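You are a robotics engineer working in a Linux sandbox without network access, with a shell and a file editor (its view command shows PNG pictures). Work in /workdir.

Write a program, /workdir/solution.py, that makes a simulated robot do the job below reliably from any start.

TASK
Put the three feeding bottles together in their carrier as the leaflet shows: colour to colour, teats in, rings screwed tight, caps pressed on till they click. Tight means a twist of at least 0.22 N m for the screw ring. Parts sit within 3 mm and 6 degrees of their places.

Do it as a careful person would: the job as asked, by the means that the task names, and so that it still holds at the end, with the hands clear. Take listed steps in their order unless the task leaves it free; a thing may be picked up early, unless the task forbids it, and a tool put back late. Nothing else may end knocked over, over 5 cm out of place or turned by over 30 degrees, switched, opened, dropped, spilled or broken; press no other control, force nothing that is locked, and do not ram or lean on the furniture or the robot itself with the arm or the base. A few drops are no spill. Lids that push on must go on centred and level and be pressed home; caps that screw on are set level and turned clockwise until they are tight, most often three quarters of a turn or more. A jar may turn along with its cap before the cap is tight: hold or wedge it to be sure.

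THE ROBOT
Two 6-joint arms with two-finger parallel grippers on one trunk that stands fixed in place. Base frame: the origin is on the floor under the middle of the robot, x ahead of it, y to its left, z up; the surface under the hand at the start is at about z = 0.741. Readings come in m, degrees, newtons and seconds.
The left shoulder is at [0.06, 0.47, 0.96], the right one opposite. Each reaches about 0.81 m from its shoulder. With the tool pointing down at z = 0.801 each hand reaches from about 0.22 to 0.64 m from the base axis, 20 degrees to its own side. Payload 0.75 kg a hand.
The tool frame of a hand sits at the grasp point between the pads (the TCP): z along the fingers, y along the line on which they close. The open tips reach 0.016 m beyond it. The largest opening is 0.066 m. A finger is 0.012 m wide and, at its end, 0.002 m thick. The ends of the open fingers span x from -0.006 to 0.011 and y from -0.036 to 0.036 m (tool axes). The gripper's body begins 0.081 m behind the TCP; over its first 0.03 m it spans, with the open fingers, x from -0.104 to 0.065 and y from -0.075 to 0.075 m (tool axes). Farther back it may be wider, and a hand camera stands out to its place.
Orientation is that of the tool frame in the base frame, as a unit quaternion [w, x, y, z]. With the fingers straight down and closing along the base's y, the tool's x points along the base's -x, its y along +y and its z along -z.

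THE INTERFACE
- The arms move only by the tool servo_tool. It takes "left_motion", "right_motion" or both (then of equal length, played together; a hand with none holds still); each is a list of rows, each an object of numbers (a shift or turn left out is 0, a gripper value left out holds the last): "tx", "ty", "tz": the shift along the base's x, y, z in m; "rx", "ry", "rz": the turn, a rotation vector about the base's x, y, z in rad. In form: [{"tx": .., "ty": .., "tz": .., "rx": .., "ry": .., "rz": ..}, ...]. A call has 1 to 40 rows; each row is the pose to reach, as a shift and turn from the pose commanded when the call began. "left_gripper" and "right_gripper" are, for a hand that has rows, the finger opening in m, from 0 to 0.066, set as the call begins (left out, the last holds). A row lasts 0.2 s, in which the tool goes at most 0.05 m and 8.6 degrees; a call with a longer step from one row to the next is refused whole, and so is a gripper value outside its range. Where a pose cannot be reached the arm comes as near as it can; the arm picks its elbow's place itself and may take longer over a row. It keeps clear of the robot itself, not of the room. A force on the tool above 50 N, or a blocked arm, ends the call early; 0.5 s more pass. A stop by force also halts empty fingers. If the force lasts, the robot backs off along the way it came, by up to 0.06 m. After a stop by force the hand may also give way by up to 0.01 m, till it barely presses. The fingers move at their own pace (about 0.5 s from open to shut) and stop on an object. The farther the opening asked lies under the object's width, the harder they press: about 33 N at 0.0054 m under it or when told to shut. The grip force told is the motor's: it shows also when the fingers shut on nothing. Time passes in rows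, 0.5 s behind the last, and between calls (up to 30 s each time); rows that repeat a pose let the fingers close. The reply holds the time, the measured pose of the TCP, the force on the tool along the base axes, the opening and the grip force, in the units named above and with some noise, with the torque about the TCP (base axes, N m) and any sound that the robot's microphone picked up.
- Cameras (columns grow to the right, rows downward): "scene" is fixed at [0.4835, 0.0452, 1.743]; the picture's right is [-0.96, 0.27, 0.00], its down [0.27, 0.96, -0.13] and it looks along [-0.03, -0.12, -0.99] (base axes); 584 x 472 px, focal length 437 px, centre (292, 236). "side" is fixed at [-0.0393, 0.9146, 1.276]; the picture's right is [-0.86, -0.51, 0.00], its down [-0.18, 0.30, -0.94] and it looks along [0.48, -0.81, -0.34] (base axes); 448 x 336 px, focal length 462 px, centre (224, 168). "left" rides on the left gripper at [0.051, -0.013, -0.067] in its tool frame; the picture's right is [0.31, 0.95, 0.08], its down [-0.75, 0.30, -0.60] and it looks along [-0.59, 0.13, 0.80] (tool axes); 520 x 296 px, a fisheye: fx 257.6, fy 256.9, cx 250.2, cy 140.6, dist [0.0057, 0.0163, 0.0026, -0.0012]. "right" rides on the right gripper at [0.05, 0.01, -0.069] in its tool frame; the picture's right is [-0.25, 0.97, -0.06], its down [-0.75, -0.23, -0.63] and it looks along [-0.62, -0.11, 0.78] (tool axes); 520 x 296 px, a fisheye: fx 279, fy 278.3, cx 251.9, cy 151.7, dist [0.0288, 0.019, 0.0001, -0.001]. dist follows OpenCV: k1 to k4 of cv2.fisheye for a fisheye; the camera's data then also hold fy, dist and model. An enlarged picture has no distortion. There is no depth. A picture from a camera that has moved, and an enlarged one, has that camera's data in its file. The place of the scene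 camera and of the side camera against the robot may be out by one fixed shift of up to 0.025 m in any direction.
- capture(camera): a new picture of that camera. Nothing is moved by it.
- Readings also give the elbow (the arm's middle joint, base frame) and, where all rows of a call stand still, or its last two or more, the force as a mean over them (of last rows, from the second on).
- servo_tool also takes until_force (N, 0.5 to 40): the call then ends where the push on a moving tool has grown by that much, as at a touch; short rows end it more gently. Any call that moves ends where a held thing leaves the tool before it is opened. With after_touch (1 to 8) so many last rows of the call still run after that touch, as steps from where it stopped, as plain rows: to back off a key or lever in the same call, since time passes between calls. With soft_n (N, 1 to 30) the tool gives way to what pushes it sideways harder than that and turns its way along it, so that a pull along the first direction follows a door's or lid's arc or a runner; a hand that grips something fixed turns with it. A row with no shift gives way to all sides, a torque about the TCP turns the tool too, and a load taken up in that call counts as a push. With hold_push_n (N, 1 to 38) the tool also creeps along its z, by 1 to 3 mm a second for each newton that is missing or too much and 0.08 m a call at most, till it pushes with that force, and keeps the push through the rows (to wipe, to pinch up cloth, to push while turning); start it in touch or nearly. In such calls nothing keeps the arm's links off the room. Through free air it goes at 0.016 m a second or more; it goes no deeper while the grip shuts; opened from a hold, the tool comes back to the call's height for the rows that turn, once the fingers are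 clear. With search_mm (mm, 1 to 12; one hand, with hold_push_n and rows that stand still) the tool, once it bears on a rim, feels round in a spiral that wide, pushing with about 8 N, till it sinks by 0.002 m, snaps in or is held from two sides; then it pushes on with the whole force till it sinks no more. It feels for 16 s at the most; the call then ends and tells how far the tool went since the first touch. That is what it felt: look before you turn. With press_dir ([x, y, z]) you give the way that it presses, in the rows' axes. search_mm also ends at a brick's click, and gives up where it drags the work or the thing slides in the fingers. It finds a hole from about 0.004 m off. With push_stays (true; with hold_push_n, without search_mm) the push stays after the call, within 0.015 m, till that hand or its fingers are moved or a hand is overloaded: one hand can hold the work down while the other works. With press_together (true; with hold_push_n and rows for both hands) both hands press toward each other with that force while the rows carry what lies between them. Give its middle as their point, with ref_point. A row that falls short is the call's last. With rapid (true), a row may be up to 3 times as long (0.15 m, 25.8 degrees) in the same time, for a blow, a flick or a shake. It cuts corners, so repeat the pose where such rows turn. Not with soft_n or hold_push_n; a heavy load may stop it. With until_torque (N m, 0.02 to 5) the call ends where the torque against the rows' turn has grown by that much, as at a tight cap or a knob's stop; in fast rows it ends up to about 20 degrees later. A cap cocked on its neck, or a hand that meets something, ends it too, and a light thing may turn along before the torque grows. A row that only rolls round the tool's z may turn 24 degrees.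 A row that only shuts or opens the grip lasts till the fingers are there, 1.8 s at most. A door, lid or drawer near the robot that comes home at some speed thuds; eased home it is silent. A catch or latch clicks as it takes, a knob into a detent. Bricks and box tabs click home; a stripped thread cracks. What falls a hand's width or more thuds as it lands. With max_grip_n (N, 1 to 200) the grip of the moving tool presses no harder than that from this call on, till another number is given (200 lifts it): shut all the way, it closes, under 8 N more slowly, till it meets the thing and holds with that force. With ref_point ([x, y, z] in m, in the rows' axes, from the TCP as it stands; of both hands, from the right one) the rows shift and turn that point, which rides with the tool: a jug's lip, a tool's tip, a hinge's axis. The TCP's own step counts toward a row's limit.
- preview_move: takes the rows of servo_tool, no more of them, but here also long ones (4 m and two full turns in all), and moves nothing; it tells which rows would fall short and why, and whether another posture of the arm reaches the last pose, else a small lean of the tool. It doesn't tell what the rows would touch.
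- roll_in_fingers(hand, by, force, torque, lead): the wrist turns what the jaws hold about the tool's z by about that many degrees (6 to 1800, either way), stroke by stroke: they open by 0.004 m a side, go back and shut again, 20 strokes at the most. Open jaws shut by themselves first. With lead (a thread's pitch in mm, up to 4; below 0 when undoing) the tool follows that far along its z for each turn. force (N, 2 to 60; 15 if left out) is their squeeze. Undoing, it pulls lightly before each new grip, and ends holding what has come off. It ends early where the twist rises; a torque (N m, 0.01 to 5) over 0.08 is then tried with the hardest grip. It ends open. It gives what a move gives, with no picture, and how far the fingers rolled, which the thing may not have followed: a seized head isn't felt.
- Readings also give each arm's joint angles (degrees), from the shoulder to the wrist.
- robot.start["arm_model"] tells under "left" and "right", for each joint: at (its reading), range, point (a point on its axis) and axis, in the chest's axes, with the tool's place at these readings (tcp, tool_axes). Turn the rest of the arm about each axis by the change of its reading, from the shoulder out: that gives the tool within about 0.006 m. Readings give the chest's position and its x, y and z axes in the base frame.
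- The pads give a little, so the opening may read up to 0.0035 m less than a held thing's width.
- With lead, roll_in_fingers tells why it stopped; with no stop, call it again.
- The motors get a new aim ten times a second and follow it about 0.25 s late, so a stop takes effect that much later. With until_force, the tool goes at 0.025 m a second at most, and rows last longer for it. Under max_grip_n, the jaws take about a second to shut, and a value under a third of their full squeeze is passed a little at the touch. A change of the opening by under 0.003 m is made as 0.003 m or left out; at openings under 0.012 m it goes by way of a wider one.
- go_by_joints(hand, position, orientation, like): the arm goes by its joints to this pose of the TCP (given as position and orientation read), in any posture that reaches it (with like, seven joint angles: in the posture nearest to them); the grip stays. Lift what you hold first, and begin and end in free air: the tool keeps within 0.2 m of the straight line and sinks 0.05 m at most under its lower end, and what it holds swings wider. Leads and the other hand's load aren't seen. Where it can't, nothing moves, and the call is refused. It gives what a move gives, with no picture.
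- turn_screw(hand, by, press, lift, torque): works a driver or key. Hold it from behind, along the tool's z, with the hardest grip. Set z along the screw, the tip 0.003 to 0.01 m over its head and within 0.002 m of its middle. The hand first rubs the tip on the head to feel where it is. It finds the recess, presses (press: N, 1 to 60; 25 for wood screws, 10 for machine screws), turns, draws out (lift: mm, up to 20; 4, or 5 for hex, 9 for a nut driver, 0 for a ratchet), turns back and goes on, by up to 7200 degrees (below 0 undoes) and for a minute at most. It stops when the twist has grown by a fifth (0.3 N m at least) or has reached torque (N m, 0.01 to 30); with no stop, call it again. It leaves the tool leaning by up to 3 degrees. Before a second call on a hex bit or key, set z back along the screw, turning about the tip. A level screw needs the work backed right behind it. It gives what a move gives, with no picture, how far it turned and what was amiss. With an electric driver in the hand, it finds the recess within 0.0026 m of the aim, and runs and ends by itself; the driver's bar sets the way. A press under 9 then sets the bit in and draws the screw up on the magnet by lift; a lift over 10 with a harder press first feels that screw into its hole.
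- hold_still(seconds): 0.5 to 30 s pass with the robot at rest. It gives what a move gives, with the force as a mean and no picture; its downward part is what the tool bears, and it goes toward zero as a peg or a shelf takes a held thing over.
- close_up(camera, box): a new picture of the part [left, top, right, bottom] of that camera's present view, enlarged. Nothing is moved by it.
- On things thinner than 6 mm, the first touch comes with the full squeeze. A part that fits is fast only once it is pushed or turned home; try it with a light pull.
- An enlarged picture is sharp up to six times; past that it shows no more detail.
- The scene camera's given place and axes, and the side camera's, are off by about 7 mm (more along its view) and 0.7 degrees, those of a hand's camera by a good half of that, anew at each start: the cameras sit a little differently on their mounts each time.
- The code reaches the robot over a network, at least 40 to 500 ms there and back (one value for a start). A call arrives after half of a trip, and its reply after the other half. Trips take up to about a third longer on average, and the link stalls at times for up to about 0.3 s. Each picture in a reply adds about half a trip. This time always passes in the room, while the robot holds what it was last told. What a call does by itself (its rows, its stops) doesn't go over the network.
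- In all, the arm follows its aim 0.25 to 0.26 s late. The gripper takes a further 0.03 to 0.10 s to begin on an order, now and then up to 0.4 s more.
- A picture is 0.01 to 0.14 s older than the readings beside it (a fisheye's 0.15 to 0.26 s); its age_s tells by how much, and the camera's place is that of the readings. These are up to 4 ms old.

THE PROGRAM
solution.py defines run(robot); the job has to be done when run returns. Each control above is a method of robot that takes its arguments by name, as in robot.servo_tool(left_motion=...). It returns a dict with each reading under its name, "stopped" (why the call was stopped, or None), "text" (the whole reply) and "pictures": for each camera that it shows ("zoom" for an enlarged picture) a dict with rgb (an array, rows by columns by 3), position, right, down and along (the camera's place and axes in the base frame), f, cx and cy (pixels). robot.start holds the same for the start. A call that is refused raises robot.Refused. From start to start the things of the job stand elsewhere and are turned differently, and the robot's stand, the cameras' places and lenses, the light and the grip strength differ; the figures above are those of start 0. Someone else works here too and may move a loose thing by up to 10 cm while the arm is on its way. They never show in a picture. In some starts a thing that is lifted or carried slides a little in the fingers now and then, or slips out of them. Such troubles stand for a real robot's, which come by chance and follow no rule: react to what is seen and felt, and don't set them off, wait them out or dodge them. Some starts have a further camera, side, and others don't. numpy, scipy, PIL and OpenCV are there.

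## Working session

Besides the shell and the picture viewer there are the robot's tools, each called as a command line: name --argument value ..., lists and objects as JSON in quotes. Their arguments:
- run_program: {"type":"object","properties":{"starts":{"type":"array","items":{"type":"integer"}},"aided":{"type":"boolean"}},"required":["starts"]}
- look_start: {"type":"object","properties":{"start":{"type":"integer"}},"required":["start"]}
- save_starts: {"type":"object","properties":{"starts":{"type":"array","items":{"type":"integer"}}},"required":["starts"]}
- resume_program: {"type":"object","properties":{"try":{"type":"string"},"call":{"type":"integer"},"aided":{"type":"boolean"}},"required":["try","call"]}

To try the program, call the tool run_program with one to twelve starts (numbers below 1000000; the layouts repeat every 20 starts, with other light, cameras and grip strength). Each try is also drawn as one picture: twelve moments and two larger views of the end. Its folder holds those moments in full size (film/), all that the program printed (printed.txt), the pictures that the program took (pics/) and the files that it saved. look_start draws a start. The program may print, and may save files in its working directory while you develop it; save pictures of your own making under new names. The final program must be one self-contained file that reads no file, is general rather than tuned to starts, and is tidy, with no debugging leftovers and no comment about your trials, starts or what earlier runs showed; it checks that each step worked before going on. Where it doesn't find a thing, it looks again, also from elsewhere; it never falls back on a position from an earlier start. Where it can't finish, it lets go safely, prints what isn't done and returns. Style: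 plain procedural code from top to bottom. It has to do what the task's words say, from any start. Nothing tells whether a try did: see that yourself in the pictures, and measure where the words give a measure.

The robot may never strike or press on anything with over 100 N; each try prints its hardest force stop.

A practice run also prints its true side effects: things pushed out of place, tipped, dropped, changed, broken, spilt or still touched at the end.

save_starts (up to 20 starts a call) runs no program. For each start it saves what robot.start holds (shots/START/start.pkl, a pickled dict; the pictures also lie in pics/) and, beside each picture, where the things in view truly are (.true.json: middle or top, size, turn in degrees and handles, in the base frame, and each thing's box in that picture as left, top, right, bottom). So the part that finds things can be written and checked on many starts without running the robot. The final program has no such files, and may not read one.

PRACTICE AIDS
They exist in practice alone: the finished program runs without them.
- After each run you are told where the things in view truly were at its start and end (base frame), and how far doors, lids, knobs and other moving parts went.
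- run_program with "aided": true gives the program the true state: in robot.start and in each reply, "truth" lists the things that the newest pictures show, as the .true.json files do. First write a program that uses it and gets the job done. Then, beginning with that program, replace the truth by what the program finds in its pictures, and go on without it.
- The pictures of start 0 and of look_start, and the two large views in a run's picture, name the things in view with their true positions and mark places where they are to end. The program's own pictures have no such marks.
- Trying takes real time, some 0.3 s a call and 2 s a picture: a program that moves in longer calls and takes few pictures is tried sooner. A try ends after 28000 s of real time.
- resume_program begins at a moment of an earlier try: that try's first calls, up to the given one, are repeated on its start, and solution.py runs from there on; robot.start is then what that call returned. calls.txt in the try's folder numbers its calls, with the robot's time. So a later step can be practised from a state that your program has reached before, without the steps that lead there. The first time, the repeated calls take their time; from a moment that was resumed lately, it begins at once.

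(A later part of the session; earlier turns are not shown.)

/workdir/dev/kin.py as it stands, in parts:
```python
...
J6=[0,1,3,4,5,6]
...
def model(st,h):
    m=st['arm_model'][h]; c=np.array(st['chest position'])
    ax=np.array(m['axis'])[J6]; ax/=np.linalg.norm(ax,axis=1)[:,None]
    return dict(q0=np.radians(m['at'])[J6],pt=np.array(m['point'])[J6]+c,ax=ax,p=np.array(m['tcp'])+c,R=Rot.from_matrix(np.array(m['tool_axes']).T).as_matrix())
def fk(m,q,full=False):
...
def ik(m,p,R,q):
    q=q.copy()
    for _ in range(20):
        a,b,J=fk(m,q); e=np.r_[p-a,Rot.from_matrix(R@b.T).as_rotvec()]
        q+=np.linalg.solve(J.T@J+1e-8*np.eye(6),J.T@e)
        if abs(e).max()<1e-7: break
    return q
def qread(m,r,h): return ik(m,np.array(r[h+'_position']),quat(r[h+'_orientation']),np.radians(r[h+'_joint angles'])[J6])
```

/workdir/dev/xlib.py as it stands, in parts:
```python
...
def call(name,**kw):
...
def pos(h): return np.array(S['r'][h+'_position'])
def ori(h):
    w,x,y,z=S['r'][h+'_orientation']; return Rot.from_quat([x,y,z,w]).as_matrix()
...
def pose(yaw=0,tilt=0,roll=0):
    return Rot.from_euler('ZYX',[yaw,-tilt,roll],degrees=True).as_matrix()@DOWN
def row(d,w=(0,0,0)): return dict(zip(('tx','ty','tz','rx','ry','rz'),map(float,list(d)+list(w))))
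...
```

```bash
cd /workdir; cat > dev/a9.py <<'EOF'
import sys,pickle; sys.path.insert(0,'dev')
from kin import *
np.set_printoptions(precision=2,suppress=True,linewidth=220,floatmode='fixed',sign=' ')
run=sys.argv[1]; H=sys.argv[2]
L=pickle.load(open(run+'/log.pkl','rb')); R=[x for x in pickle.load(open(run+'/rec.pkl','rb')) if x[0]==H]
m=model(L[0][2],H); k=0
for name,kw,r in L[1:]:
    q=qread(m,r,H); p,Rm,J,A,P=fk(m,q,True)
    Pw=p-0.2*Rm[:,2]
    Fo=np.array(r.get(H+'_mean force',r[H+'_wrist_force'])); T=np.array(r[H+'_torque'])
    tau=-(np.cross(A,Pw-P)@Fo+A@T)
    if name!='servo_tool': print('hold',np.degrees(q-R[k-1][4]),'tau',tau); continue
    h,tag,q0,qt,q1,lead,sg,e,mid=R[k]; k+=1
    print(tag,'mv',np.degrees(q1-q0).clip(-9,9),'lead',np.degrees(lead),'tau',tau)
EOF
python3 dev/a9.py runs/007_start0 right
```

```text
fast mv [ 1.15  9.00 -9.00 -0.57 -9.00 -9.00] lead [ 0.10  0.16 -1.07 -0.53  0.16  0.17] tau [-0.06  0.97 -0.69 -0.07 -0.13 -0.04]
down mv [ 0.18  0.68  0.80 -0.31 -2.04  0.32] lead [ 0.40 -0.02  0.34 -0.92 -0.45  0.56] tau [ 0.10  0.73  0.64 -0.01 -0.12 -0.01]
side mv [ 0.06  0.11  0.40 -0.18 -0.70 -0.11] lead [ 0.40 -0.07 -0.04 -1.05 -0.14  0.76] tau [ 0.26  0.67 -0.01 -0.06  0.04 -0.05]
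down mv [ 0.03  0.36  1.03 -0.19 -1.35  0.15] lead [ 0.38  0.14 -0.28 -1.01  0.11  0.86] tau [ 0.15  1.37  0.63 -0.05 -0.13 -0.05]
same mv [ 0.10  0.31 -1.01 -0.47  0.44  0.33] lead [ 0.25  0.05 -0.82 -0.43  0.22  0.63] tau [ 0.06  0.45 -0.36 -0.03 -0.15 -0.01]
down mv [-0.05 -0.00  1.53  0.60 -1.68 -0.35] lead [ 0.07  0.28 -0.65 -0.54  0.71  0.47] tau [ 0.12  1.02  0.82  0.05 -0.13  0.05]
hold [-0.00  0.01  0.01 -0.00 -0.03  0.00] tau [-0.20  0.91  0.78  0.01 -0.10  0.00]
hold [-0.00  0.01  0.01 -0.00 -0.03  0.00] tau [ 0.03  0.74  0.66  0.02 -0.15 -0.00]
fast mv [-0.34 -2.94 -5.40  0.76  9.00 -0.77] lead [ 0.14 -1.73 -0.77 -0.49  0.48  0.05] tau [-0.05 -2.13 -1.05  0.07  0.12 -0.00]
down mv [ 0.13  0.24  3.03  0.04 -3.28 -0.49] lead [ 0.35  0.15  0.18 -0.49 -0.18  0.14] tau [-0.03  1.00  0.70  0.03 -0.14  0.04]
side mv [ 0.01 -0.02  0.59 -0.00 -0.58  0.02] lead [ 0.32 -1.37  0.37 -0.49 -0.32  0.54] tau [ 0.37 -1.29  0.54  0.00 -0.16  0.04]
down mv [ 0.03  0.33  1.72 -0.05 -2.16  0.05] lead [ 0.03  0.35 -0.22 -0.45  0.20  0.49] tau [ 0.05  1.29  0.75 -0.02 -0.17 -0.03]
same mv [-0.13  0.58 -1.18  0.24  0.91 -0.08] lead [ 0.16 -0.03 -0.57 -0.69  0.12  0.63] tau [ 0.19  0.89 -0.87  0.05  0.14  0.02]
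down mv [ 0.18 -0.02  1.53 -0.34 -1.55  0.30] lead [ 0.31 -1.60 -0.14 -0.64  0.27  0.46] tau [-0.06 -2.31  0.41 -0.06 -0.18 -0.02]
fast mv [-1.06  0.34 -4.30  4.15 -9.00 -8.47] lead [ 0.04 -0.05 -0.52 -0.53  0.12  0.23] tau [-0.18  0.17 -0.01  0.07 -0.14  0.05]
down mv [-0.07  1.06  2.50  0.48 -2.84 -0.70] lead [ 0.10  0.02  0.27 -0.81 -0.10  0.73] tau [-0.06  0.47  0.34 -0.10 -0.13 -0.07]
side mv [ 0.02  0.21 -0.26  0.18 -0.25  0.53] lead [ 0.36  0.02 -0.84 -1.36  0.06  1.05] tau [ 0.02  0.99 -0.79 -0.06  0.04 -0.05]
down mv [ 0.01  0.53  0.92 -0.78 -1.30 -0.28] lead [ 0.35  0.13 -0.25 -0.96  0.13  0.90] tau [ 0.15  1.03  0.80 -0.06 -0.13 -0.04]
same mv [-0.03  0.29 -0.79  0.40  0.39  0.39] lead [ 0.38 -0.05 -0.75 -0.88  0.11  0.97] tau [ 0.21  1.30 -0.64  0.07  0.13  0.07]
down mv [ 0.06  0.01  0.99  0.18 -0.85 -0.44] lead [ 0.33  0.11 -0.02 -1.01 -0.34  0.80] tau [ 0.67  0.47  0.60  0.02 -0.14  0.01]
fast mv [ 0.75 -3.77 -5.66 -4.86  9.00  9.00] lead [ 0.19  0.12 -0.97 -0.38  0.66  0.44] tau [-0.33  0.35 -0.39 -0.01  0.10 -0.01]
down mv [ 0.23  0.56  2.77  0.37 -2.61 -0.36] lead [ 0.34  0.50 -0.40 -0.13  0.46 -0.16] tau [ 0.00  1.03  0.76  0.06 -0.16 -0.04]
side mv [-0.01  0.59 -0.91  0.26  0.71 -0.06] lead [-0.01  0.40 -0.99 -0.13  0.25 -0.40] tau [-0.46  1.16 -0.67  0.03  0.08  0.01]
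down mv [ 0.02  0.54  1.41 -0.04 -2.05 -0.44] lead [-0.03  0.25 -0.08 -0.10 -0.03 -0.20] tau [ 0.07  0.99  0.18 -0.01 -0.07  0.01]
same mv [-0.03 -0.14  0.32  0.26 -0.51  0.15] lead [ 0.00 -1.27 -0.42 -0.36  0.49  0.16] tau [-0.15 -1.78  0.62  0.03 -0.08  0.06]
down mv [ 0.01  0.02  0.93 -0.30 -1.09 -0.04] lead [-0.01  0.47 -0.87 -0.37  0.84  0.25] tau [ 0.07  0.55  0.52 -0.06 -0.14  0.02]
fast mv [-0.07 -1.04 -3.48  0.36 -9.00 -9.00] lead [ 0.00 -1.66 -0.58 -0.41 -0.05  0.15] tau [-0.14 -2.46 -0.67  0.06 -0.17  0.03]
down mv [-0.15  0.06  4.05  0.06 -4.36  0.17] lead [ 0.07  0.33 -0.36 -0.68  0.36  0.56] tau [ 0.21  1.08  0.78 -0.02 -0.12 -0.04]
side mv [ 0.07  0.83 -1.35  0.00  0.62  0.07] lead [ 0.44  0.48 -1.58 -0.91  0.86  0.72] tau [ 0.15  0.58 -0.93 -0.07  0.14 -0.01]
down mv [ 0.13  0.63  0.58 -0.07 -1.21  0.27] lead [ 0.42  0.56 -0.58 -0.84  0.52  0.62] tau [ 0.16  0.90  0.62 -0.06 -0.14 -0.03]
same mv [ 0.00  0.28 -0.02 -0.14  0.12 -0.06] lead [ 0.40  0.35 -0.51 -0.86  0.35  0.27] tau [-0.05  1.09  0.12 -0.07  0.12 -0.01]
down mv [ 0.03  0.12  0.34 -0.19 -0.75 -0.12] lead [ 0.35  0.32 -0.43 -0.69  0.21  0.34] tau [ 0.32  1.23  0.83 -0.07 -0.12 -0.06]
hold [ 0.00  0.00  0.00  0.00  0.00  0.00] tau [ 0.14  0.84  0.70 -0.06 -0.13 -0.05]
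hold [ 0.00  0.00  0.00  0.00  0.00  0.00] tau [ 0.07  0.82  0.69 -0.08 -0.14 -0.04]
fast mv [-9.00 -9.00  9.00  0.34  9.00 -9.00] lead [ 0.28 -1.20  0.66 -1.11 -0.60  0.53] tau [-0.25 -2.01  0.40 -0.06 -0.04  0.01]
down mv [ 0.07  1.50  2.91 -0.22 -4.57  0.15] lead [ 0.58  0.41  0.47 -1.13 -0.71  0.87] tau [ 0.02  0.94  0.73 -0.04 -0.16 -0.01]
side mv [ 0.10 -0.18  0.12 -0.15  0.15  0.28] lead [ 0.48 -1.24  0.86 -1.00 -0.92  0.58] tau [-0.06 -1.60  0.58 -0.00 -0.01  0.02]
down mv [ 0.01  0.48  1.50 -0.13 -1.99 -0.03] lead [ 0.21  0.53  0.46 -0.79 -0.76  0.31] tau [ 0.01  0.64  0.64 -0.04 -0.15 -0.02]
same mv [ 0.02  0.42 -0.36  0.10  0.08 -0.03] lead [ 0.19  0.37 -0.50 -0.64 -0.36  0.34] tau [-0.14  0.56 -1.00  0.00  0.00  0.02]
down mv [-0.05  0.18  0.56  0.18 -0.94 -0.25] lead [ 0.24  0.49  0.19 -0.66 -0.43  0.59] tau [ 0.16  0.36  0.37  0.07 -0.14  0.02]
fast mv [ 9.00  9.00 -9.00 -2.32  1.51  9.00] lead [ 0.31  0.40 -1.52 -0.78  0.81  0.95] tau [ 0.18  1.38 -0.55 -0.02  0.14  0.01]
down mv [-0.16  0.94  1.42 -0.31 -1.81  0.63] lead [ 0.02  0.30 -0.64 -0.57  0.20  0.52] tau [ 0.03  0.61 -0.14  0.06 -0.06  0.06]
side mv [ 0.20 -0.22  0.33 -0.02 -0.46 -0.12] lead [ 0.25 -1.75  0.24 -0.36 -0.24  0.18] tau [-0.02 -2.14  0.42  0.04 -0.13  0.03]
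down mv [ 0.05 -0.28  2.30 -0.10 -2.39  0.27] lead [ 0.18 -1.44 -0.30 -0.30  0.25  0.25] tau [ 0.04 -1.66  0.68 -0.00 -0.15 -0.00]
same mv [-0.05  0.09 -0.73  0.15  0.85 -0.26] lead [-0.03 -0.03 -1.04 -0.26  0.20 -0.02] tau [-0.25  0.85 -0.62  0.06  0.13  0.03]
down mv [-0.06 -0.04  1.20  0.39 -1.90 -0.06] lead [ 0.01  0.53 -0.70 -0.64  0.72  0.40] tau [-0.50  1.06  0.75  0.03 -0.16 -0.00]
fast mv [-9.00 -2.11 -5.95  2.56  9.00 -9.00] lead [-0.00  0.09 -0.52 -0.71 -0.02  0.06] tau [-0.10  0.87 -0.73 -0.06  0.15 -0.06]
down mv [-0.11  0.93  3.55 -0.01 -4.25 -0.24] lead [ 0.12  0.13  0.30 -1.05 -0.27  0.27] tau [ 0.19  1.12  0.73 -0.05 -0.12 -0.06]
side mv [ 0.02  0.03  0.41 -0.27 -0.00  0.30] lead [ 0.27 -1.43 -0.09 -0.79 -0.28  0.38] tau [-0.35 -1.59 -0.87 -0.06  0.14 -0.01]
down mv [-0.01  0.21  1.16 -0.07 -1.94 -0.35] lead [ 0.29  0.38 -0.26 -0.80  0.15  0.25] tau [-0.07  0.85  0.55  0.02 -0.15  0.03]
same mv [ 0.00  0.38 -0.86 -0.03  0.83  0.25] lead [ 0.31  0.24 -0.89 -0.78  0.05  0.47] tau [ 0.17  1.32 -0.49  0.03  0.13  0.01]
down mv [ 0.05  0.39  0.12 -0.10 -0.74 -0.17] lead [ 0.28  0.00  0.70 -0.66 -0.65  0.25] tau [-0.10  1.08  0.71  0.05 -0.13  0.02]
```

```bash
cd /workdir; cat > dev/a9.py <<'EOF'
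import sys,pickle; sys.path.insert(0,'dev')
from kin import *
np.set_printoptions(precision=1,suppress=True,linewidth=220,floatmode='fixed',sign=' ')
run=sys.argv[1]; H=sys.argv[2]
L=pickle.load(open(run+'/log.pkl','rb')); R=[x for x in pickle.load(open(run+'/rec.pkl','rb')) if x[0]==H]
m=model(L[0][2],H); k=0
K=np.array([1e9,90,90,1e9,30,1e9])
t0=0
for name,kw,r in L[1:]:
    q=qread(m,r,H); p,Rm,J,A,P=fk(m,q,True)
    Pw=p-0.2*Rm[:,2]
    Fo=np.array(r.get(H+'_mean force',r[H+'_wrist_force'])); T=np.array(r[H+'_torque'])
    tau=-(np.cross(A,Pw-P)@Fo+A@T)
    dt=r['t']-t0; t0=r['t']
    if name!='servo_tool': continue
    h,tag,q0,qt,q1,lead,sg,e,mid=R[k]; k+=1
    d=J@(tau/K-lead); rows=np.array([[x[c] for c in('tx','ty','tz','rx','ry','rz')] for x in kw[H+'_motion']])
    print(tag,len(rows),'dt %.2f'%(dt-0.2*len(rows)),'true-tracked',d[:3]*1000,np.degrees(d[3:]),'tracked lead',(J@lead)[:3]*1000,'first',rows[0,:3]*1000,'last',(rows[-1,:3]*1000).clip(-99,99),np.degrees(rows[-1,3:]).clip(-9,9))
print(L[5][2]['text'])
EOF
python3 dev/a9.py runs/007_start0 right
```

```text
fast 14 dt 0.70 true-tracked [-1.9 -0.6 -8.7] [ 0.1  0.8 -0.0] tracked lead [ 3.5  1.4  5.2] first [ 2.3  2.0 -3.0] last [ 99.0  99.0 -90.2] [ 7.3 -9.0  9.0]
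down 6 dt 0.90 true-tracked [-0.5 -2.6 -6.3] [ 0.2  1.0 -0.1] tracked lead [-1.0  1.9 -1.3] first [-4.7  0.6 -6.4] last [ -3.2   2.5 -16.2] [-0.3 -0.1  0.1]
side 4 dt 0.80 true-tracked [-0.5 -2.4 -6.2] [ 0.2  1.0  0.0] tracked lead [-0.2  2.0  1.3] first [-0.0 -0.0 -0.0] last [ 1.0  0.4 -0.1] [-0.1 -0.4  0.1]
down 6 dt 0.90 true-tracked [ -1.9  -3.0 -12.2] [ 0.0  1.2  0.1] tracked lead [-0.2  1.8  0.1] first [-1.4 -0.8 -2.5] last [-0.7 -0.6 -9.9] [-0.1  0.2 -0.1]
same 4 dt 0.80 true-tracked [-0.4 -2.2 -5.9] [-0.1  0.4  0.2] tracked lead [ 1.7  2.9  4.7] first [ 2.7  1.7  5.8] last [ 4.1  2.2  7.1] [ 0.5 -0.6 -0.2]
down 6 dt 1.00 true-tracked [ -2.9  -0.9 -10.5] [-0.0  0.7  0.2] tracked lead [ 0.5 -0.4  0.0] first [-2.2 -2.6 -5.9] last [ -3.0  -3.2 -12.2] [-0.2  0.8  0.1]
fast 9 dt 0.80 true-tracked [ 0.0  0.1 -4.3] [ 0.3  0.4 -0.2] tracked lead [  2.9   1.5  22.5] first [  5.0   2.7  25.3] last [-35.7 -20.9  60.3] [-5.2  9.0  0.2]
down 7 dt 0.90 true-tracked [-0.3 -2.6 -6.7] [ 0.1  0.8 -0.3] tracked lead [-1.3  1.7 -2.5] first [ -4.7   0.6 -21.3] last [ -6.3   0.9 -42.9] [-1.1  1.9  0.8]
side 4 dt 0.80 true-tracked [ 0.2 -1.9 -5.6] [ 0.0  0.6  0.1] tracked lead [  0.4   2.2  12.4] first [  1.6   0.9  15.7] last [  1.0   0.3  12.0] [ 0.8 -1.2 -0.4]
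down 6 dt 0.90 true-tracked [-2.4 -0.1 -8.7] [-0.0  0.7  0.3] tracked lead [ 0.3 -1.0 -2.5] first [ -0.6  -3.0 -15.9] last [ -0.8  -3.5 -26.7] [-0.7  1.4 -0.2]
same 3 dt 0.80 true-tracked [-1.5 -0.3 -6.5] [ 0.1  0.9  0.3] tracked lead [ 2.2  0.7  3.7] first [ 2.6  2.0  5.4] last [ 3.4  1.8  6.4] [ 0.3 -0.4 -0.1]
down 5 dt 1.00 true-tracked [ 0.6 -1.2 -3.2] [ 0.5  0.2 -0.0] tracked lead [  1.6   2.4  17.3] first [-2.1  1.7 10.3] last [-2.7  1.5  6.1] [ 0.3 -1.0  0.3]
fast 8 dt 0.80 true-tracked [-1.2  0.3 -4.5] [ 0.2  0.4  0.0] tracked lead [ 1.9 -0.0  3.9] first [ 4.8 -0.3  5.1] last [ 52.3  24.2  28.3] [ 7.8 -9.0  5.6]
down 7 dt 1.00 true-tracked [-0.1  0.8 -2.5] [ 0.3  0.2  0.3] tracked lead [-0.4 -1.2 -2.0] first [-3.3 -1.7 -6.6] last [ -4.9  -2.5 -30.0] [-0.6  1.2 -0.1]
side 4 dt 0.80 true-tracked [-1.7 -1.7 -9.2] [ 0.3  1.2  0.2] tracked lead [ 2.5  2.2  5.3] first [ 2.5  3.7  6.5] last [ 4.0  4.6  7.2] [ 0.6 -1.1 -0.4]
down 5 dt 0.90 true-tracked [ -1.8  -2.9 -10.4] [ 0.0  1.0  0.1] tracked lead [-0.4  1.7 -0.2] first [-3.2 -2.4 -6.5] last [ -2.8  -2.7 -15.7] [-1.0  0.5  0.4]
same 5 dt 0.80 true-tracked [ -1.8  -3.4 -12.5] [-0.3  1.3  0.2] tracked lead [ 1.5  3.3  5.4] first [ 2.9  1.2  5.9] last [ 3.2  3.0  6.9] [ 1.0 -0.4 -0.5]
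down 5 dt 1.00 true-tracked [-1.3 -2.2 -4.9] [ 0.2  0.8  0.1] tracked lead [ 0.2  1.5 -0.7] first [-2.3 -2.3 -5.9] last [ -3.3  -1.8 -11.3] [-0.5  0.4  0.4]
fast 11 dt 0.90 true-tracked [-1.0 -1.1 -4.8] [ 0.2  0.5  0.2] tracked lead [ 1.1  1.2  4.0] first [  5.0   2.4  25.0] last [-85.6 -50.4  41.1] [-9.0  9.0 -9.0]
down 8 dt 1.00 true-tracked [ 0.1 -3.2 -6.0] [-0.0  0.3 -0.5] tracked lead [-1.9  2.3 -2.8] first [-3.6  0.9 -4.9] last [ -7.5   2.7 -26.5] [-0.2  1.6  1.3]
side 5 dt 0.80 true-tracked [-2.5 -0.7 -6.2] [-0.3  0.8 -0.4] tracked lead [ 2.8  0.9  1.3] first [ 3.8 -0.8  4.9] last [ 4.8 -0.4  3.1] [ 0.5 -0.3 -0.1]
down 6 dt 0.90 true-tracked [-1.3 -0.0 -4.7] [-0.1  0.5 -0.2] tracked lead [ 0.3 -0.5 -2.0] first [-3.1 -0.6 -4.9] last [ -2.3  -1.3 -15.7] [-0.2  0.3  0.2]
same 4 dt 0.80 true-tracked [-2.0  0.3 -5.5] [ 0.2  0.4  0.1] tracked lead [ 2.5 -0.0 14.4] first [  1.5   1.9  14.5] last [  2.2   1.2  16.1] [ 0.8 -1.5 -0.5]
down 5 dt 1.00 true-tracked [-1.9  0.5 -5.0] [ 0.3  0.1  0.2] tracked lead [ 0.9 -1.1 -0.0] first [ -2.0  -0.5 -16.2] last [ -1.5  -2.0 -19.3] [-1.0  1.2  0.0]
fast 12 dt 0.90 true-tracked [-0.4  1.2 -1.7] [ 0.3  0.2  0.1] tracked lead [  4.3   0.8  21.7] first [  4.4   6.3  21.7] last [ 60.1  32.7  61.1] [ 8.7 -9.0  9.0]
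down 7 dt 0.90 true-tracked [-2.6  0.0 -8.5] [ 0.1  0.8  0.3] tracked lead [ 0.5 -1.1 -1.7] first [ -4.2  -2.5 -22.2] last [ -5.1  -4.4 -44.7] [-1.1  2.1 -0.6]
side 5 dt 0.80 true-tracked [-0.9 -2.8 -4.3] [ 0.4  0.6  0.1] tracked lead [ 1.9  3.4  3.7] first [ 1.4  3.9  5.6] last [ 3.4  6.4  4.3] [ 0.1 -0.5  0.3]
down 6 dt 0.90 true-tracked [-0.6 -2.7 -5.4] [ 0.4  0.5 -0.0] tracked lead [-1.0  1.8 -3.0] first [-3.0 -0.8 -5.6] last [ -3.0  -0.2 -15.7] [-0.3  0.7 -0.0]
same 3 dt 0.80 true-tracked [-1.6 -2.9 -7.3] [ 0.3  1.1 -0.3] tracked lead [-0.3  1.8 -1.0] first [ 0.0  0.0  0.0] last [ 0.2 -0.7 -1.1] [-0.3 -0.1  0.4]
down 5 dt 0.90 true-tracked [ -2.3  -3.2 -10.5] [ 0.0  1.1 -0.2] tracked lead [-0.2  1.9 -1.0] first [ 0.3  0.2  0.4] last [ 0.9  0.2 -2.6] [ 0.2 -0.3  0.0]
fast 13 dt 0.90 true-tracked [ 0.3  1.5  2.6] [ 1.0  0.2 -0.2] tracked lead [-0.2 -1.5  5.9] first [ 3.1 -0.9 16.2] last [-99.0 -99.0  46.5] [-9.0  9.0  6.5]
down 7 dt 0.80 true-tracked [-1.5 -1.1 -1.4] [ 0.9  0.7 -0.2] tracked lead [-1.0  0.8 -5.3] first [ -0.6   1.9 -11.4] last [ -3.1   1.8 -36.3] [-0.3  1.1  0.1]
side 4 dt 0.90 true-tracked [-0.6 -0.6  0.6] [ 0.8  0.7 -0.4] tracked lead [-0.1  0.5  5.4] first [  2.1   0.3  11.3] last [-0.2 -0.1 11.4] [ 0.2 -1.4  0.0]
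down 6 dt 0.80 true-tracked [-1.2  0.7  1.1] [ 0.6  0.4 -0.3] tracked lead [-0.9 -1.0 -6.1] first [ -1.9  -1.6 -11.3] last [ -3.3  -2.1 -21.9] [-0.1  1.5  0.0]
same 4 dt 1.00 true-tracked [-0.5  0.5  0.7] [ 0.5  0.3 -0.2] tracked lead [ 3.8 -0.1 -0.5] first [ 4.5  1.4  4.3] last [ 5.9  1.5  4.1] [ 0.3 -0.6 -0.1]
down 6 dt 0.90 true-tracked [-0.4  0.2  1.8] [ 0.6  0.0  0.0] tracked lead [-0.5 -0.3 -4.6] first [-4.7  0.4 -4.3] last [-4.6 -0.1 -8.0] [ 0.1  0.6 -0.1]
fast 13 dt 0.90 true-tracked [ -2.8  -2.6 -12.0] [-0.1  1.2  0.5] tracked lead [ 2.4  2.3  4.5] first [ 5.5  2.7  4.3] last [ 99.0  99.0  39.5] [ 9.0 -9.0 -9.0]
down 7 dt 0.80 true-tracked [-2.0  0.7 -4.0] [ 0.2  0.5  0.4] tracked lead [ 2.2 -0.5  0.6] first [-1.2 -3.8 -5.6] last [ -0.0  -5.6 -20.8] [-0.4  0.6 -0.5]
side 4 dt 0.90 true-tracked [ 0.2 -1.8 -4.4] [ 0.1  0.5 -0.2] tracked lead [  1.2   2.5  17.5] first [  0.2   3.6  16.1] last [-2.0  5.1 17.8] [ 1.0 -1.7  0.9]
down 6 dt 0.90 true-tracked [-1.4 -1.9 -8.1] [-0.1  0.6  0.0] tracked lead [  2.0   2.3  17.0] first [ 0.2 -0.3  0.0] last [-1.1 -0.8 -9.1] [ 0.1 -0.1 -0.2]
same 4 dt 0.90 true-tracked [ -4.0  -1.0 -10.3] [-0.4  1.2 -0.1] tracked lead [ 4.1  1.1  6.7] first [ 2.3 -1.1 -7.2] last [ 2.7 -1.1 -7.7] [-0.4  0.7  0.2]
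down 5 dt 0.90 true-tracked [-2.9  0.4 -7.8] [ 0.3  0.5  0.2] tracked lead [ 0.9 -1.5 -2.0] first [-2.8 -1.5 -5.6] last [ -2.8  -1.5 -13.7] [-0.2  0.7 -0.3]
fast 12 dt 0.90 true-tracked [-2.0  2.3 -4.7] [ 0.6  0.9 -0.0] tracked lead [ 2.3 -2.3  1.9] first [  1.4   1.5  21.7] last [  5.8 -99.0  42.7] [-7.0  9.0 -2.8]
down 8 dt 0.80 true-tracked [-2.0  2.3 -6.4] [ 1.0  0.9 -0.1] tracked lead [-0.3 -2.5 -2.8] first [-2.8 -0.3 -4.9] last [ -4.0  -1.4 -31.9] [-0.4  0.8  0.2]
side 4 dt 0.90 true-tracked [-0.4  0.1 -1.6] [ 0.7  0.6 -0.0] tracked lead [  3.4   0.2  14.0] first [  1.7   2.6  14.3] last [  1.8   1.8  14.5] [ 0.2 -1.5 -0.2]
down 6 dt 0.90 true-tracked [-1.5 -0.2 -4.6] [ 0.7  0.4 -0.2] tracked lead [ 0.1  0.1 -2.3] first [ -3.8  -0.4 -16.9] last [ -2.0  -0.3 -24.3] [-0.2  1.5  0.5]
same 3 dt 0.80 true-tracked [-4.2 -0.7 -8.6] [ 0.6  1.4 -0.0] tracked lead [ 3.5  0.6  2.2] first [ 3.3  0.3  4.8] last [ 3.9  0.6  5.3] [ 0.0 -0.5 -0.5]
down 5 dt 0.90 true-tracked [-1.3 -0.5 -5.3] [ 0.6  0.9 -0.2] tracked lead [-1.0  0.3 -3.6] first [-3.2 -0.3 -4.8] last [ -3.1  -0.1 -10.1] [-0.0  0.4  0.4]
t: 10.9
left_position: [0.5267, 0.2341, 0.9272]
left_orientation: [0.003, 0.463, 0.887, 0.0]
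left_wrist_force: [-9.1, 3.7, -2.0]
left_torque: [-0.02, -0.17, -0.03]
left_finger_gap: 0.066
left_grip_force: 0.1
left_joint angles: [26.9, 36.0, 0.0, 61.8, -0.1, 81.9, -28.3]
left_elbow: [0.26, 0.3688, 1.1681]
right_position: [0.6316, -0.1657, 0.8713]
right_orientation: [0.243, -0.223, 0.943, 0.054]
right_wrist_force: [-3.8, -2.2, 0.4]
right_torque: [-0.04, 0.15, 0.01]
right_finger_gap: 0.066
right_grip_force: 0.1
right_joint angles: [28.4, 47.2, 0.0, 57.0, -1.6, 47.1, 2.5]
right_elbow: [0.2889, -0.3461, 1.1202]
left joints allow a turn about the tool's z of: [140.0, -200.0]
right joints allow a turn about the tool's z of: [170.0, -170.0]
chest position: [-0.0, 0.0, 0.96]
chest axes: [[1.0, 0.0, 0.0], [0.0, 1.0, 0.0], [0.0, 0.0, 1.0]]
```

```bash
cd /workdir; cat > dev/a9.py <<'EOF'
import sys,pickle; sys.path.insert(0,'dev')
from kin import *
np.set_printoptions(precision=2,suppress=True,linewidth=220,floatmode='fixed',sign=' ')
for run in ('runs/007_start0','runs/007_start1'):
  for H in('right','left'):
    L=pickle.load(open(run+'/log.pkl','rb')); R=[x for x in pickle.load(open(run+'/rec.pkl','rb')) if x[0]==H]
    m=model(L[0][2],H); k=0; D=[]
    for name,kw,r in L[1:]:
        if name!='servo_tool': continue
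        q=qread(m,r,H); p,Rm,J,A,P=fk(m,q,True)
        tau=-(np.cross(A,p-0.2*Rm[:,2]-P)@np.array(r[H+'_wrist_force'])+A@np.array(r[H+'_torque']))
        h,tag,q0,qt,q1,lead,sg,e,mid=R[k]; k+=1
        D.append([np.degrees(q),np.degrees(q1-q0),np.degrees(lead),tau,np.array(r[H+'_joint angles'])[J6]])
    D=np.array(D); print(run,H,'qread-angles',(D[:,0]-D[:,4]).mean(0),(D[:,0]-D[:,4]).std(0))
    for j in range(6):
        ok=abs(D[:,1,j])>0.15; q=D[ok,0,j]; s=np.sign(D[ok,1,j]); y=D[ok,2,j]
        X=np.c_[s,np.ones(len(s))]; c0=np.linalg.lstsq(X,y,rcond=None)[0]; best=[]
        for f in np.arange(0.02,2,0.001):
            X2=np.c_[X,np.sin(2*np.pi*f*q),np.cos(2*np.pi*f*q)]; c=np.linalg.lstsq(X2,y,rcond=None)[0]; best.append(((y-X2@c).std(),1/f,np.hypot(*c[2:])))
        t=D[ok,3,j]; ct=np.linalg.lstsq(X,t,rcond=None)[0]
        print(j,len(s),c0,'sd %.2f'%(y-X@c0).std(),'periodic',np.array(min(best)),'tau',ct,'sd %.2f'%(t-X@ct).std(),'corr %.2f'%np.corrcoef(y-X@c0,t-X@ct)[0,1])
EOF
python3 dev/a9.py; cat dev/a8.py | head -40; cat runs/005_start0/calls.txt | head -30 | cut -c1-200
```

```text
runs/007_start0 right qread-angles [ 0.02  0.03 -0.04 -0.01  0.04  0.02] [ 0.03  0.05  0.08  0.07  0.08  0.09]
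0 13 [ 0.09  0.18] sd 0.09 periodic [ 0.05  0.77  0.13] tau [ 0.01 -0.04] sd 0.15 corr 0.10
1 36 [ 0.67 -0.43] sd 0.38 periodic [  0.32  26.32   2.96] tau [ 1.13 -0.22] sd 0.62 corr 0.78
2 45 [ 0.38 -0.49] sd 0.37 periodic [  0.31  50.00   0.51] tau [ 0.58 -0.07] sd 0.32 corr -0.04
3 31 [ 0.05 -0.70] sd 0.29 periodic [ 0.25  1.85  0.23] tau [ 0.03 -0.01] sd 0.05 corr 0.41
4 45 [ 0.06  0.11] sd 0.43 periodic [ 0.38  0.87  0.28] tau [ 0.10 -0.02] sd 0.06 corr 0.20
5 33 [ 0.16  0.45] sd 0.28 periodic [  0.18  11.24   0.29] tau [-0.00 -0.00] sd 0.04 corr -0.05
runs/007_start0 left qread-angles [ 0.00  0.04 -0.07 -0.00  0.05 -0.01] [ 0.03  0.05  0.10  0.05  0.09  0.06]
0 18 [ 0.12  0.40] sd 0.09 periodic [ 0.07  0.62  0.10] tau [-0.03 -0.04] sd 0.20 corr 0.25
1 32 [ 0.89 -0.48] sd 0.50 periodic [  0.26  50.00   0.56] tau [ 1.19 -0.30] sd 0.46 corr 0.21
2 45 [ 0.31  0.15] sd 0.49 periodic [  0.38  25.00   0.43] tau [ 0.56 -0.03] sd 0.30 corr 0.06
3 21 [ 0.11 -1.15] sd 0.21 periodic [ 0.15  1.86  0.25] tau [ 0.03 -0.01] sd 0.04 corr 0.02
4 46 [ 0.11 -0.77] sd 0.43 periodic [  0.27  32.26   0.56] tau [ 0.09  0.00] sd 0.11 corr -0.02
5 32 [ 0.14  0.60] sd 0.18 periodic [ 0.15  4.39  0.17] tau [ 0.01  0.00] sd 0.03 corr 0.21
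runs/007_start1 right qread-angles [ 0.00  0.03 -0.05 -0.01  0.02 -0.01] [ 0.03  0.05  0.09  0.06  0.09  0.07]
0 17 [ 0.09  0.21] sd 0.14 periodic [ 0.07  0.91  0.21] tau [ 0.04 -0.06] sd 0.28 corr 0.60
1 31 [ 0.56 -0.21] sd 0.40 periodic [  0.31  25.64   3.32] tau [ 1.00 -0.14] sd 0.55 corr 0.65
2 43 [ 0.34 -1.03] sd 0.45 periodic [  0.33  50.00   0.92] tau [ 0.53 -0.02] sd 0.27 corr 0.15
3 31 [ 0.03 -0.73] sd 0.26 periodic [ 0.22  1.27  0.23] tau [ 0.03 -0.00] sd 0.04 corr 0.30
4 45 [ 0.06  0.30] sd 0.45 periodic [ 0.40  0.55  0.41] tau [ 0.08 -0.02] sd 0.09 corr 0.10
5 40 [ 0.01  0.57] sd 0.26 periodic [ 0.21  7.04  0.28] tau [-0.00 -0.00] sd 0.03 corr -0.03
runs/007_start1 left qread-angles [-0.01  0.05 -0.08  0.00  0.03 -0.01] [ 0.04  0.06  0.10  0.06  0.09  0.07]
0 27 [ 0.12  0.36] sd 0.12 periodic [ 0.09  8.62  0.24] tau [ 0.04 -0.07] sd 0.26 corr 0.04
1 33 [ 0.56 -0.40] sd 0.70 periodic [  0.46  50.00   0.62] tau [ 1.07 -0.38] sd 0.74 corr 0.52
2 47 [ 0.07  0.23] sd 0.51 periodic [  0.39  25.64   0.45] tau [ 0.39 -0.07] sd 0.26 corr 0.16
3 24 [ 0.06 -1.04] sd 0.25 periodic [ 0.19  1.98  0.40] tau [ 0.03  0.00] sd 0.03 corr 0.33
4 48 [ 0.01 -0.73] sd 0.47 periodic [  0.31  35.71   0.63] tau [ 0.10  0.00] sd 0.12 corr -0.03
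5 29 [ 0.09  0.64] sd 0.27 periodic [ 0.19  4.63  0.35] tau [ 0.00  0.00] sd 0.02 corr 0.38
import sys,pickle; sys.path.insert(0,'dev')
from vis1 import *
from scipy.optimize import least_squares
np.set_printoptions(precision=2,suppress=True,linewidth=200,floatmode='fixed',sign=' ')
L=pickle.load(open('runs/003_start0/log.pkl','rb')); out,SH=pickle.load(open('dev/a5.pkl','rb'))
X={o['h']:o['X'] for o in out}
X={'right':twist(np.r_[-3.58e-3,-.7e-3,3.65e-3,np.radians([.12,-.2,0])])@X['right'],'left':twist(np.r_[-1.9e-3,-1.07e-3,6.1e-3,np.radians([.47,.08,0])])@X['left']}
D=[(4,'right',-.033,[(261,199),(283,238),(255,532),(0,393)]),(4,'right',.033,[(614,102),(616,152),(835,532),(936,155)]),(9,'right',-.015,[(347,172),(365,213),(356,532),(100,365)]),(9,'right',.015,[(516,125),(523,170),(678,532),(830,198)]),
(131,'left',-.033,[(321,137),(316,181),(78,532),(0,197)]),(131,'left',.033,[(634,246),(612,283),(622,532),(880,452)]),(125,'left',-.015,[(409,165),(400,207),(250,532),(110,248)]),(125,'left',.015,[(557,218),(539,257),(532,532),(770,420)])]
for i,h,y,pts in D:
    v=view(L[i][2]['pictures'][h])
    print(h,y,[least_squares(lambda x:pixels(v,apply(inv(X[h]),np.array([x[0],y,x[1]])))-((np.array(p)+.5)/1.8-.5),[0,0],x_scale=.01).x*1000 for p in pts])
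1 3.1 s servo_tool
2 5.6 s servo_tool
3 6.9 s servo_tool
4 8.3 s servo_tool
5 9.4 s servo_tool
6 10.5 s servo_tool
7 10.9 s capture
8 13.2 s servo_tool
9 13.5 s close_up
10 14.0 s capture
11 15.4 s servo_tool
12 17.8 s servo_tool
13 18.2 s capture
14 20.8 s servo_tool
15 23.2 s servo_tool
16 23.6 s close_up
17 27.4 s servo_tool
18 30.0 s servo_tool
19 31.4 s servo_tool
20 33.2 s servo_tool
21 33.6 s capture
22 37.1 s servo_tool
23 37.4 s capture
```

```bash
cd /workdir; cat > dev/e3.py <<'EOF'
def frame(R=np.eye(3),p=(0,0,0)):
    T=np.eye(4); T[:3,:3]=R; T[:3,3]=p; return T
def between(A,B,u):
    w=Rot.from_matrix(B[:3,:3]@A[:3,:3].T).as_rotvec(); return frame(Rot.from_rotvec(w*u).as_matrix()@A[:3,:3],A[:3,3]*(1-u)+B[:3,3]*u)
def F(m,q): p,R,_=fk(m,q); return frame(R,p)
def I(m,T,q): return ik(m,T[:3,3],T[:3,:3],q)
W=np.radians([0.12,0.85,0.45,0.06,0.17,0.15]); MG=np.radians([0.3,0.6,1.0,0,0,0])
ARM={}; REC=[]
def plan(h,B,step,last,fine):
    a=ARM[h]; m=a['m']; q0=qread(m,S['r'],h); A=F(m,q0)
    L=max(np.linalg.norm(B[:3,3]-A[:3,3]),Rot.from_matrix(B[:3,:3]@A[:3,:3].T).magnitude()*0.3,1e-5)
    rest=[0.]; d=last
    while rest[-1]+d<L: rest.append(rest[-1]+d); d=min(step,d*2.2)
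    us=[0]+[1-x/L for x in rest[::-1]]
    fade=np.zeros(len(us))
    if fine:
        us=[0,0,0.1,0.3,0.55,0.78,0.92,0.98,1]; fade=[1,1,0.6,0.3,0.12,0.03,0,0,0]
    qs=[]; q=q0
    for u in us: q=I(m,between(A,B,u),q); qs.append(q)
    qs=np.array(qs); rows=[]
    for k in range(len(qs)):
        sg=np.sign(qs[min(k+1,len(qs)-1)]-qs[max(k-1,0)]); extra=0
        if fine:
            mv=qs[-1]-q0; sg=np.where(abs(mv)>np.maximum(MG,np.radians(0.6)),np.sign(mv),[1,1,1,0,-1,0])
            back=np.maximum(0,MG-mv*sg)
            extra=-sg*(back*fade[k]+2*W*(back>0)*(k<2))
        C=F(m,qs[k]+sg*W+extra); C[:3,3]+=a['bias']; C[:3,:3]=Rot.from_rotvec(a['rb']).as_matrix()@C[:3,:3]
        rows.append(row(C[:3,3]-a['cmd'][:3,3],Rot.from_matrix(C[:3,:3]@a['cmd'][:3,:3].T).as_rotvec()))
    return rows,C,q0,qs[-1],sg
def go(Ts,step,last,tag,fine=False):
    P={h:plan(h,T,step,last,fine) for h,T in Ts.items()}; n=max(len(p[0]) for p in P.values())
    r=call('servo_tool',**{h+'_motion':p[0][:1]*(n-len(p[0]))+p[0] for h,p in P.items()})
    for h,(rows,C,q0,qt,sg) in P.items():
        a=ARM[h]; a['cmd']=C; q=qread(a['m'],r,h); T=F(a['m'],q)
        e=(T[:3,3]-Ts[h][:3,3]); w=Rot.from_matrix(T[:3,:3]@Ts[h][:3,:3].T).as_rotvec()
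        d=T[:3,3]-a['m']['pt'][0]; Q=Rot.from_euler('z',-np.arctan2(d[1],d[0])).as_matrix()
        REC.append((h,tag,Q@e*1000,np.degrees(Q@w),Q@a['bias']*1000,np.degrees(qt-q0),np.hypot(*d[:2])))
        if fine: a['bias']=a['bias']-e; a['rb']=a['rb']-0.3*w
def main(robot):
    rng=np.random.default_rng(1)
    for h in('left','right'):
        m=model(robot.start,h); ARM[h]=dict(m=m,cmd=frame(ori(h),pos(h)),bias=np.zeros(3),rb=np.zeros(3))
    for k in range(7):
        Ts={}
        for h,sy in(('left',1),('right',-1)):
            r=rng.uniform(0.38,0.66); az=-sy*rng.uniform(5,28); tilt=max(0,(r-0.55)*300)
            if tilt>0: az=-sy*28
            p=[0.06+r*np.cos(np.radians(az)),sy*0.47+r*np.sin(np.radians(az)),0.95 if h=='left' else 0.9]
            Ts[h]=frame(pose(az+rng.uniform(-1,1)*(40 if tilt==0 else 10),tilt),p)
        go(Ts,0.035,0.003,'fast')
        for d in(0.02,0.008,0.004,0.004):
            for h in Ts: Ts[h]=frame(p=[*rng.normal(size=2)*0.001,-d])@Ts[h]
            go(Ts,0.008,0.0005,'d%02d '%(d*1000),True)
    pickle.dump(REC,open('rec.pkl','wb'))
EOF
cat dev/kin.py dev/xlib.py dev/e3.py > solution.py
```

```text
(no output)
```

run_program --starts '[1]' --aided true

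```text
start 1: the program ran to its end; ended at 90 s after 35 calls; force stops 0; side effects: none; picture: runs/008_start1/film.png
truly, at the start (base frame, m): bottle carrier middle [0.569, -0.157, 0.766], turned -97.0 degrees; feeding bottle middle [0.625, 0.15, 0.8], turned 70.0 degrees; bottle teat middle [0.478, 0.07, 0.773], turned 131.0 degrees; feeding bottle middle [0.551, 0.192, 0.8], turned -163.0 degrees; bottle teat middle [0.529, 0.069, 0.773], turned 18.0 degrees; feeding bottle middle [0.463, 0.193, 0.8], turned -171.0 degrees; bottle teat middle [0.608, 0.068, 0.773], turned -70.0 degrees; screw ring middle [0.474, -0.374, 0.762], turned -138.0 degrees; teat cap middle [0.429, -0.445, 0.771], turned -156.0 degrees; screw ring middle [0.404, -0.344, 0.762], turned 164.0 degrees; teat cap middle [0.5, -0.492, 0.771], turned -81.0 degrees; screw ring middle [0.538, -0.403, 0.762], turned 31.0 degrees; teat cap middle [0.377, -0.413, 0.771], turned 74.0 degrees; bottle drying tray middle [0.547, 0.121, 0.754], turned -95.0 degrees; ring drying tray middle [0.464, -0.423, 0.754], turned -115.0 degrees
truly, at the end (base frame, m): bottle carrier middle [0.569, -0.157, 0.766], turned -97.0 degrees; feeding bottle middle [0.625, 0.15, 0.8], turned 70.0 degrees; bottle teat middle [0.478, 0.07, 0.773], turned 131.0 degrees; feeding bottle middle [0.551, 0.192, 0.8], turned -163.0 degrees; bottle teat middle [0.529, 0.069, 0.773], turned 18.0 degrees; feeding bottle middle [0.463, 0.193, 0.8], turned -171.0 degrees; bottle teat middle [0.608, 0.068, 0.773], turned -70.0 degrees; screw ring middle [0.474, -0.374, 0.762], turned -138.0 degrees; teat cap middle [0.429, -0.445, 0.771], turned -156.0 degrees; screw ring middle [0.404, -0.344,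 0.762], turned 164.0 degrees; teat cap middle [0.5, -0.492, 0.771], turned -81.0 degrees; screw ring middle [0.538, -0.403, 0.762], turned 31.0 degrees; teat cap middle [0.377, -0.413, 0.771], turned 74.0 degrees; bottle drying tray middle [0.547, 0.121, 0.754], turned -95.0 degrees; leaflet middle [0.77, -0.225, 0.881], turned -97.0 degrees; ring drying tray middle [0.464, -0.423, 0.754], turned -115.0 degrees
```

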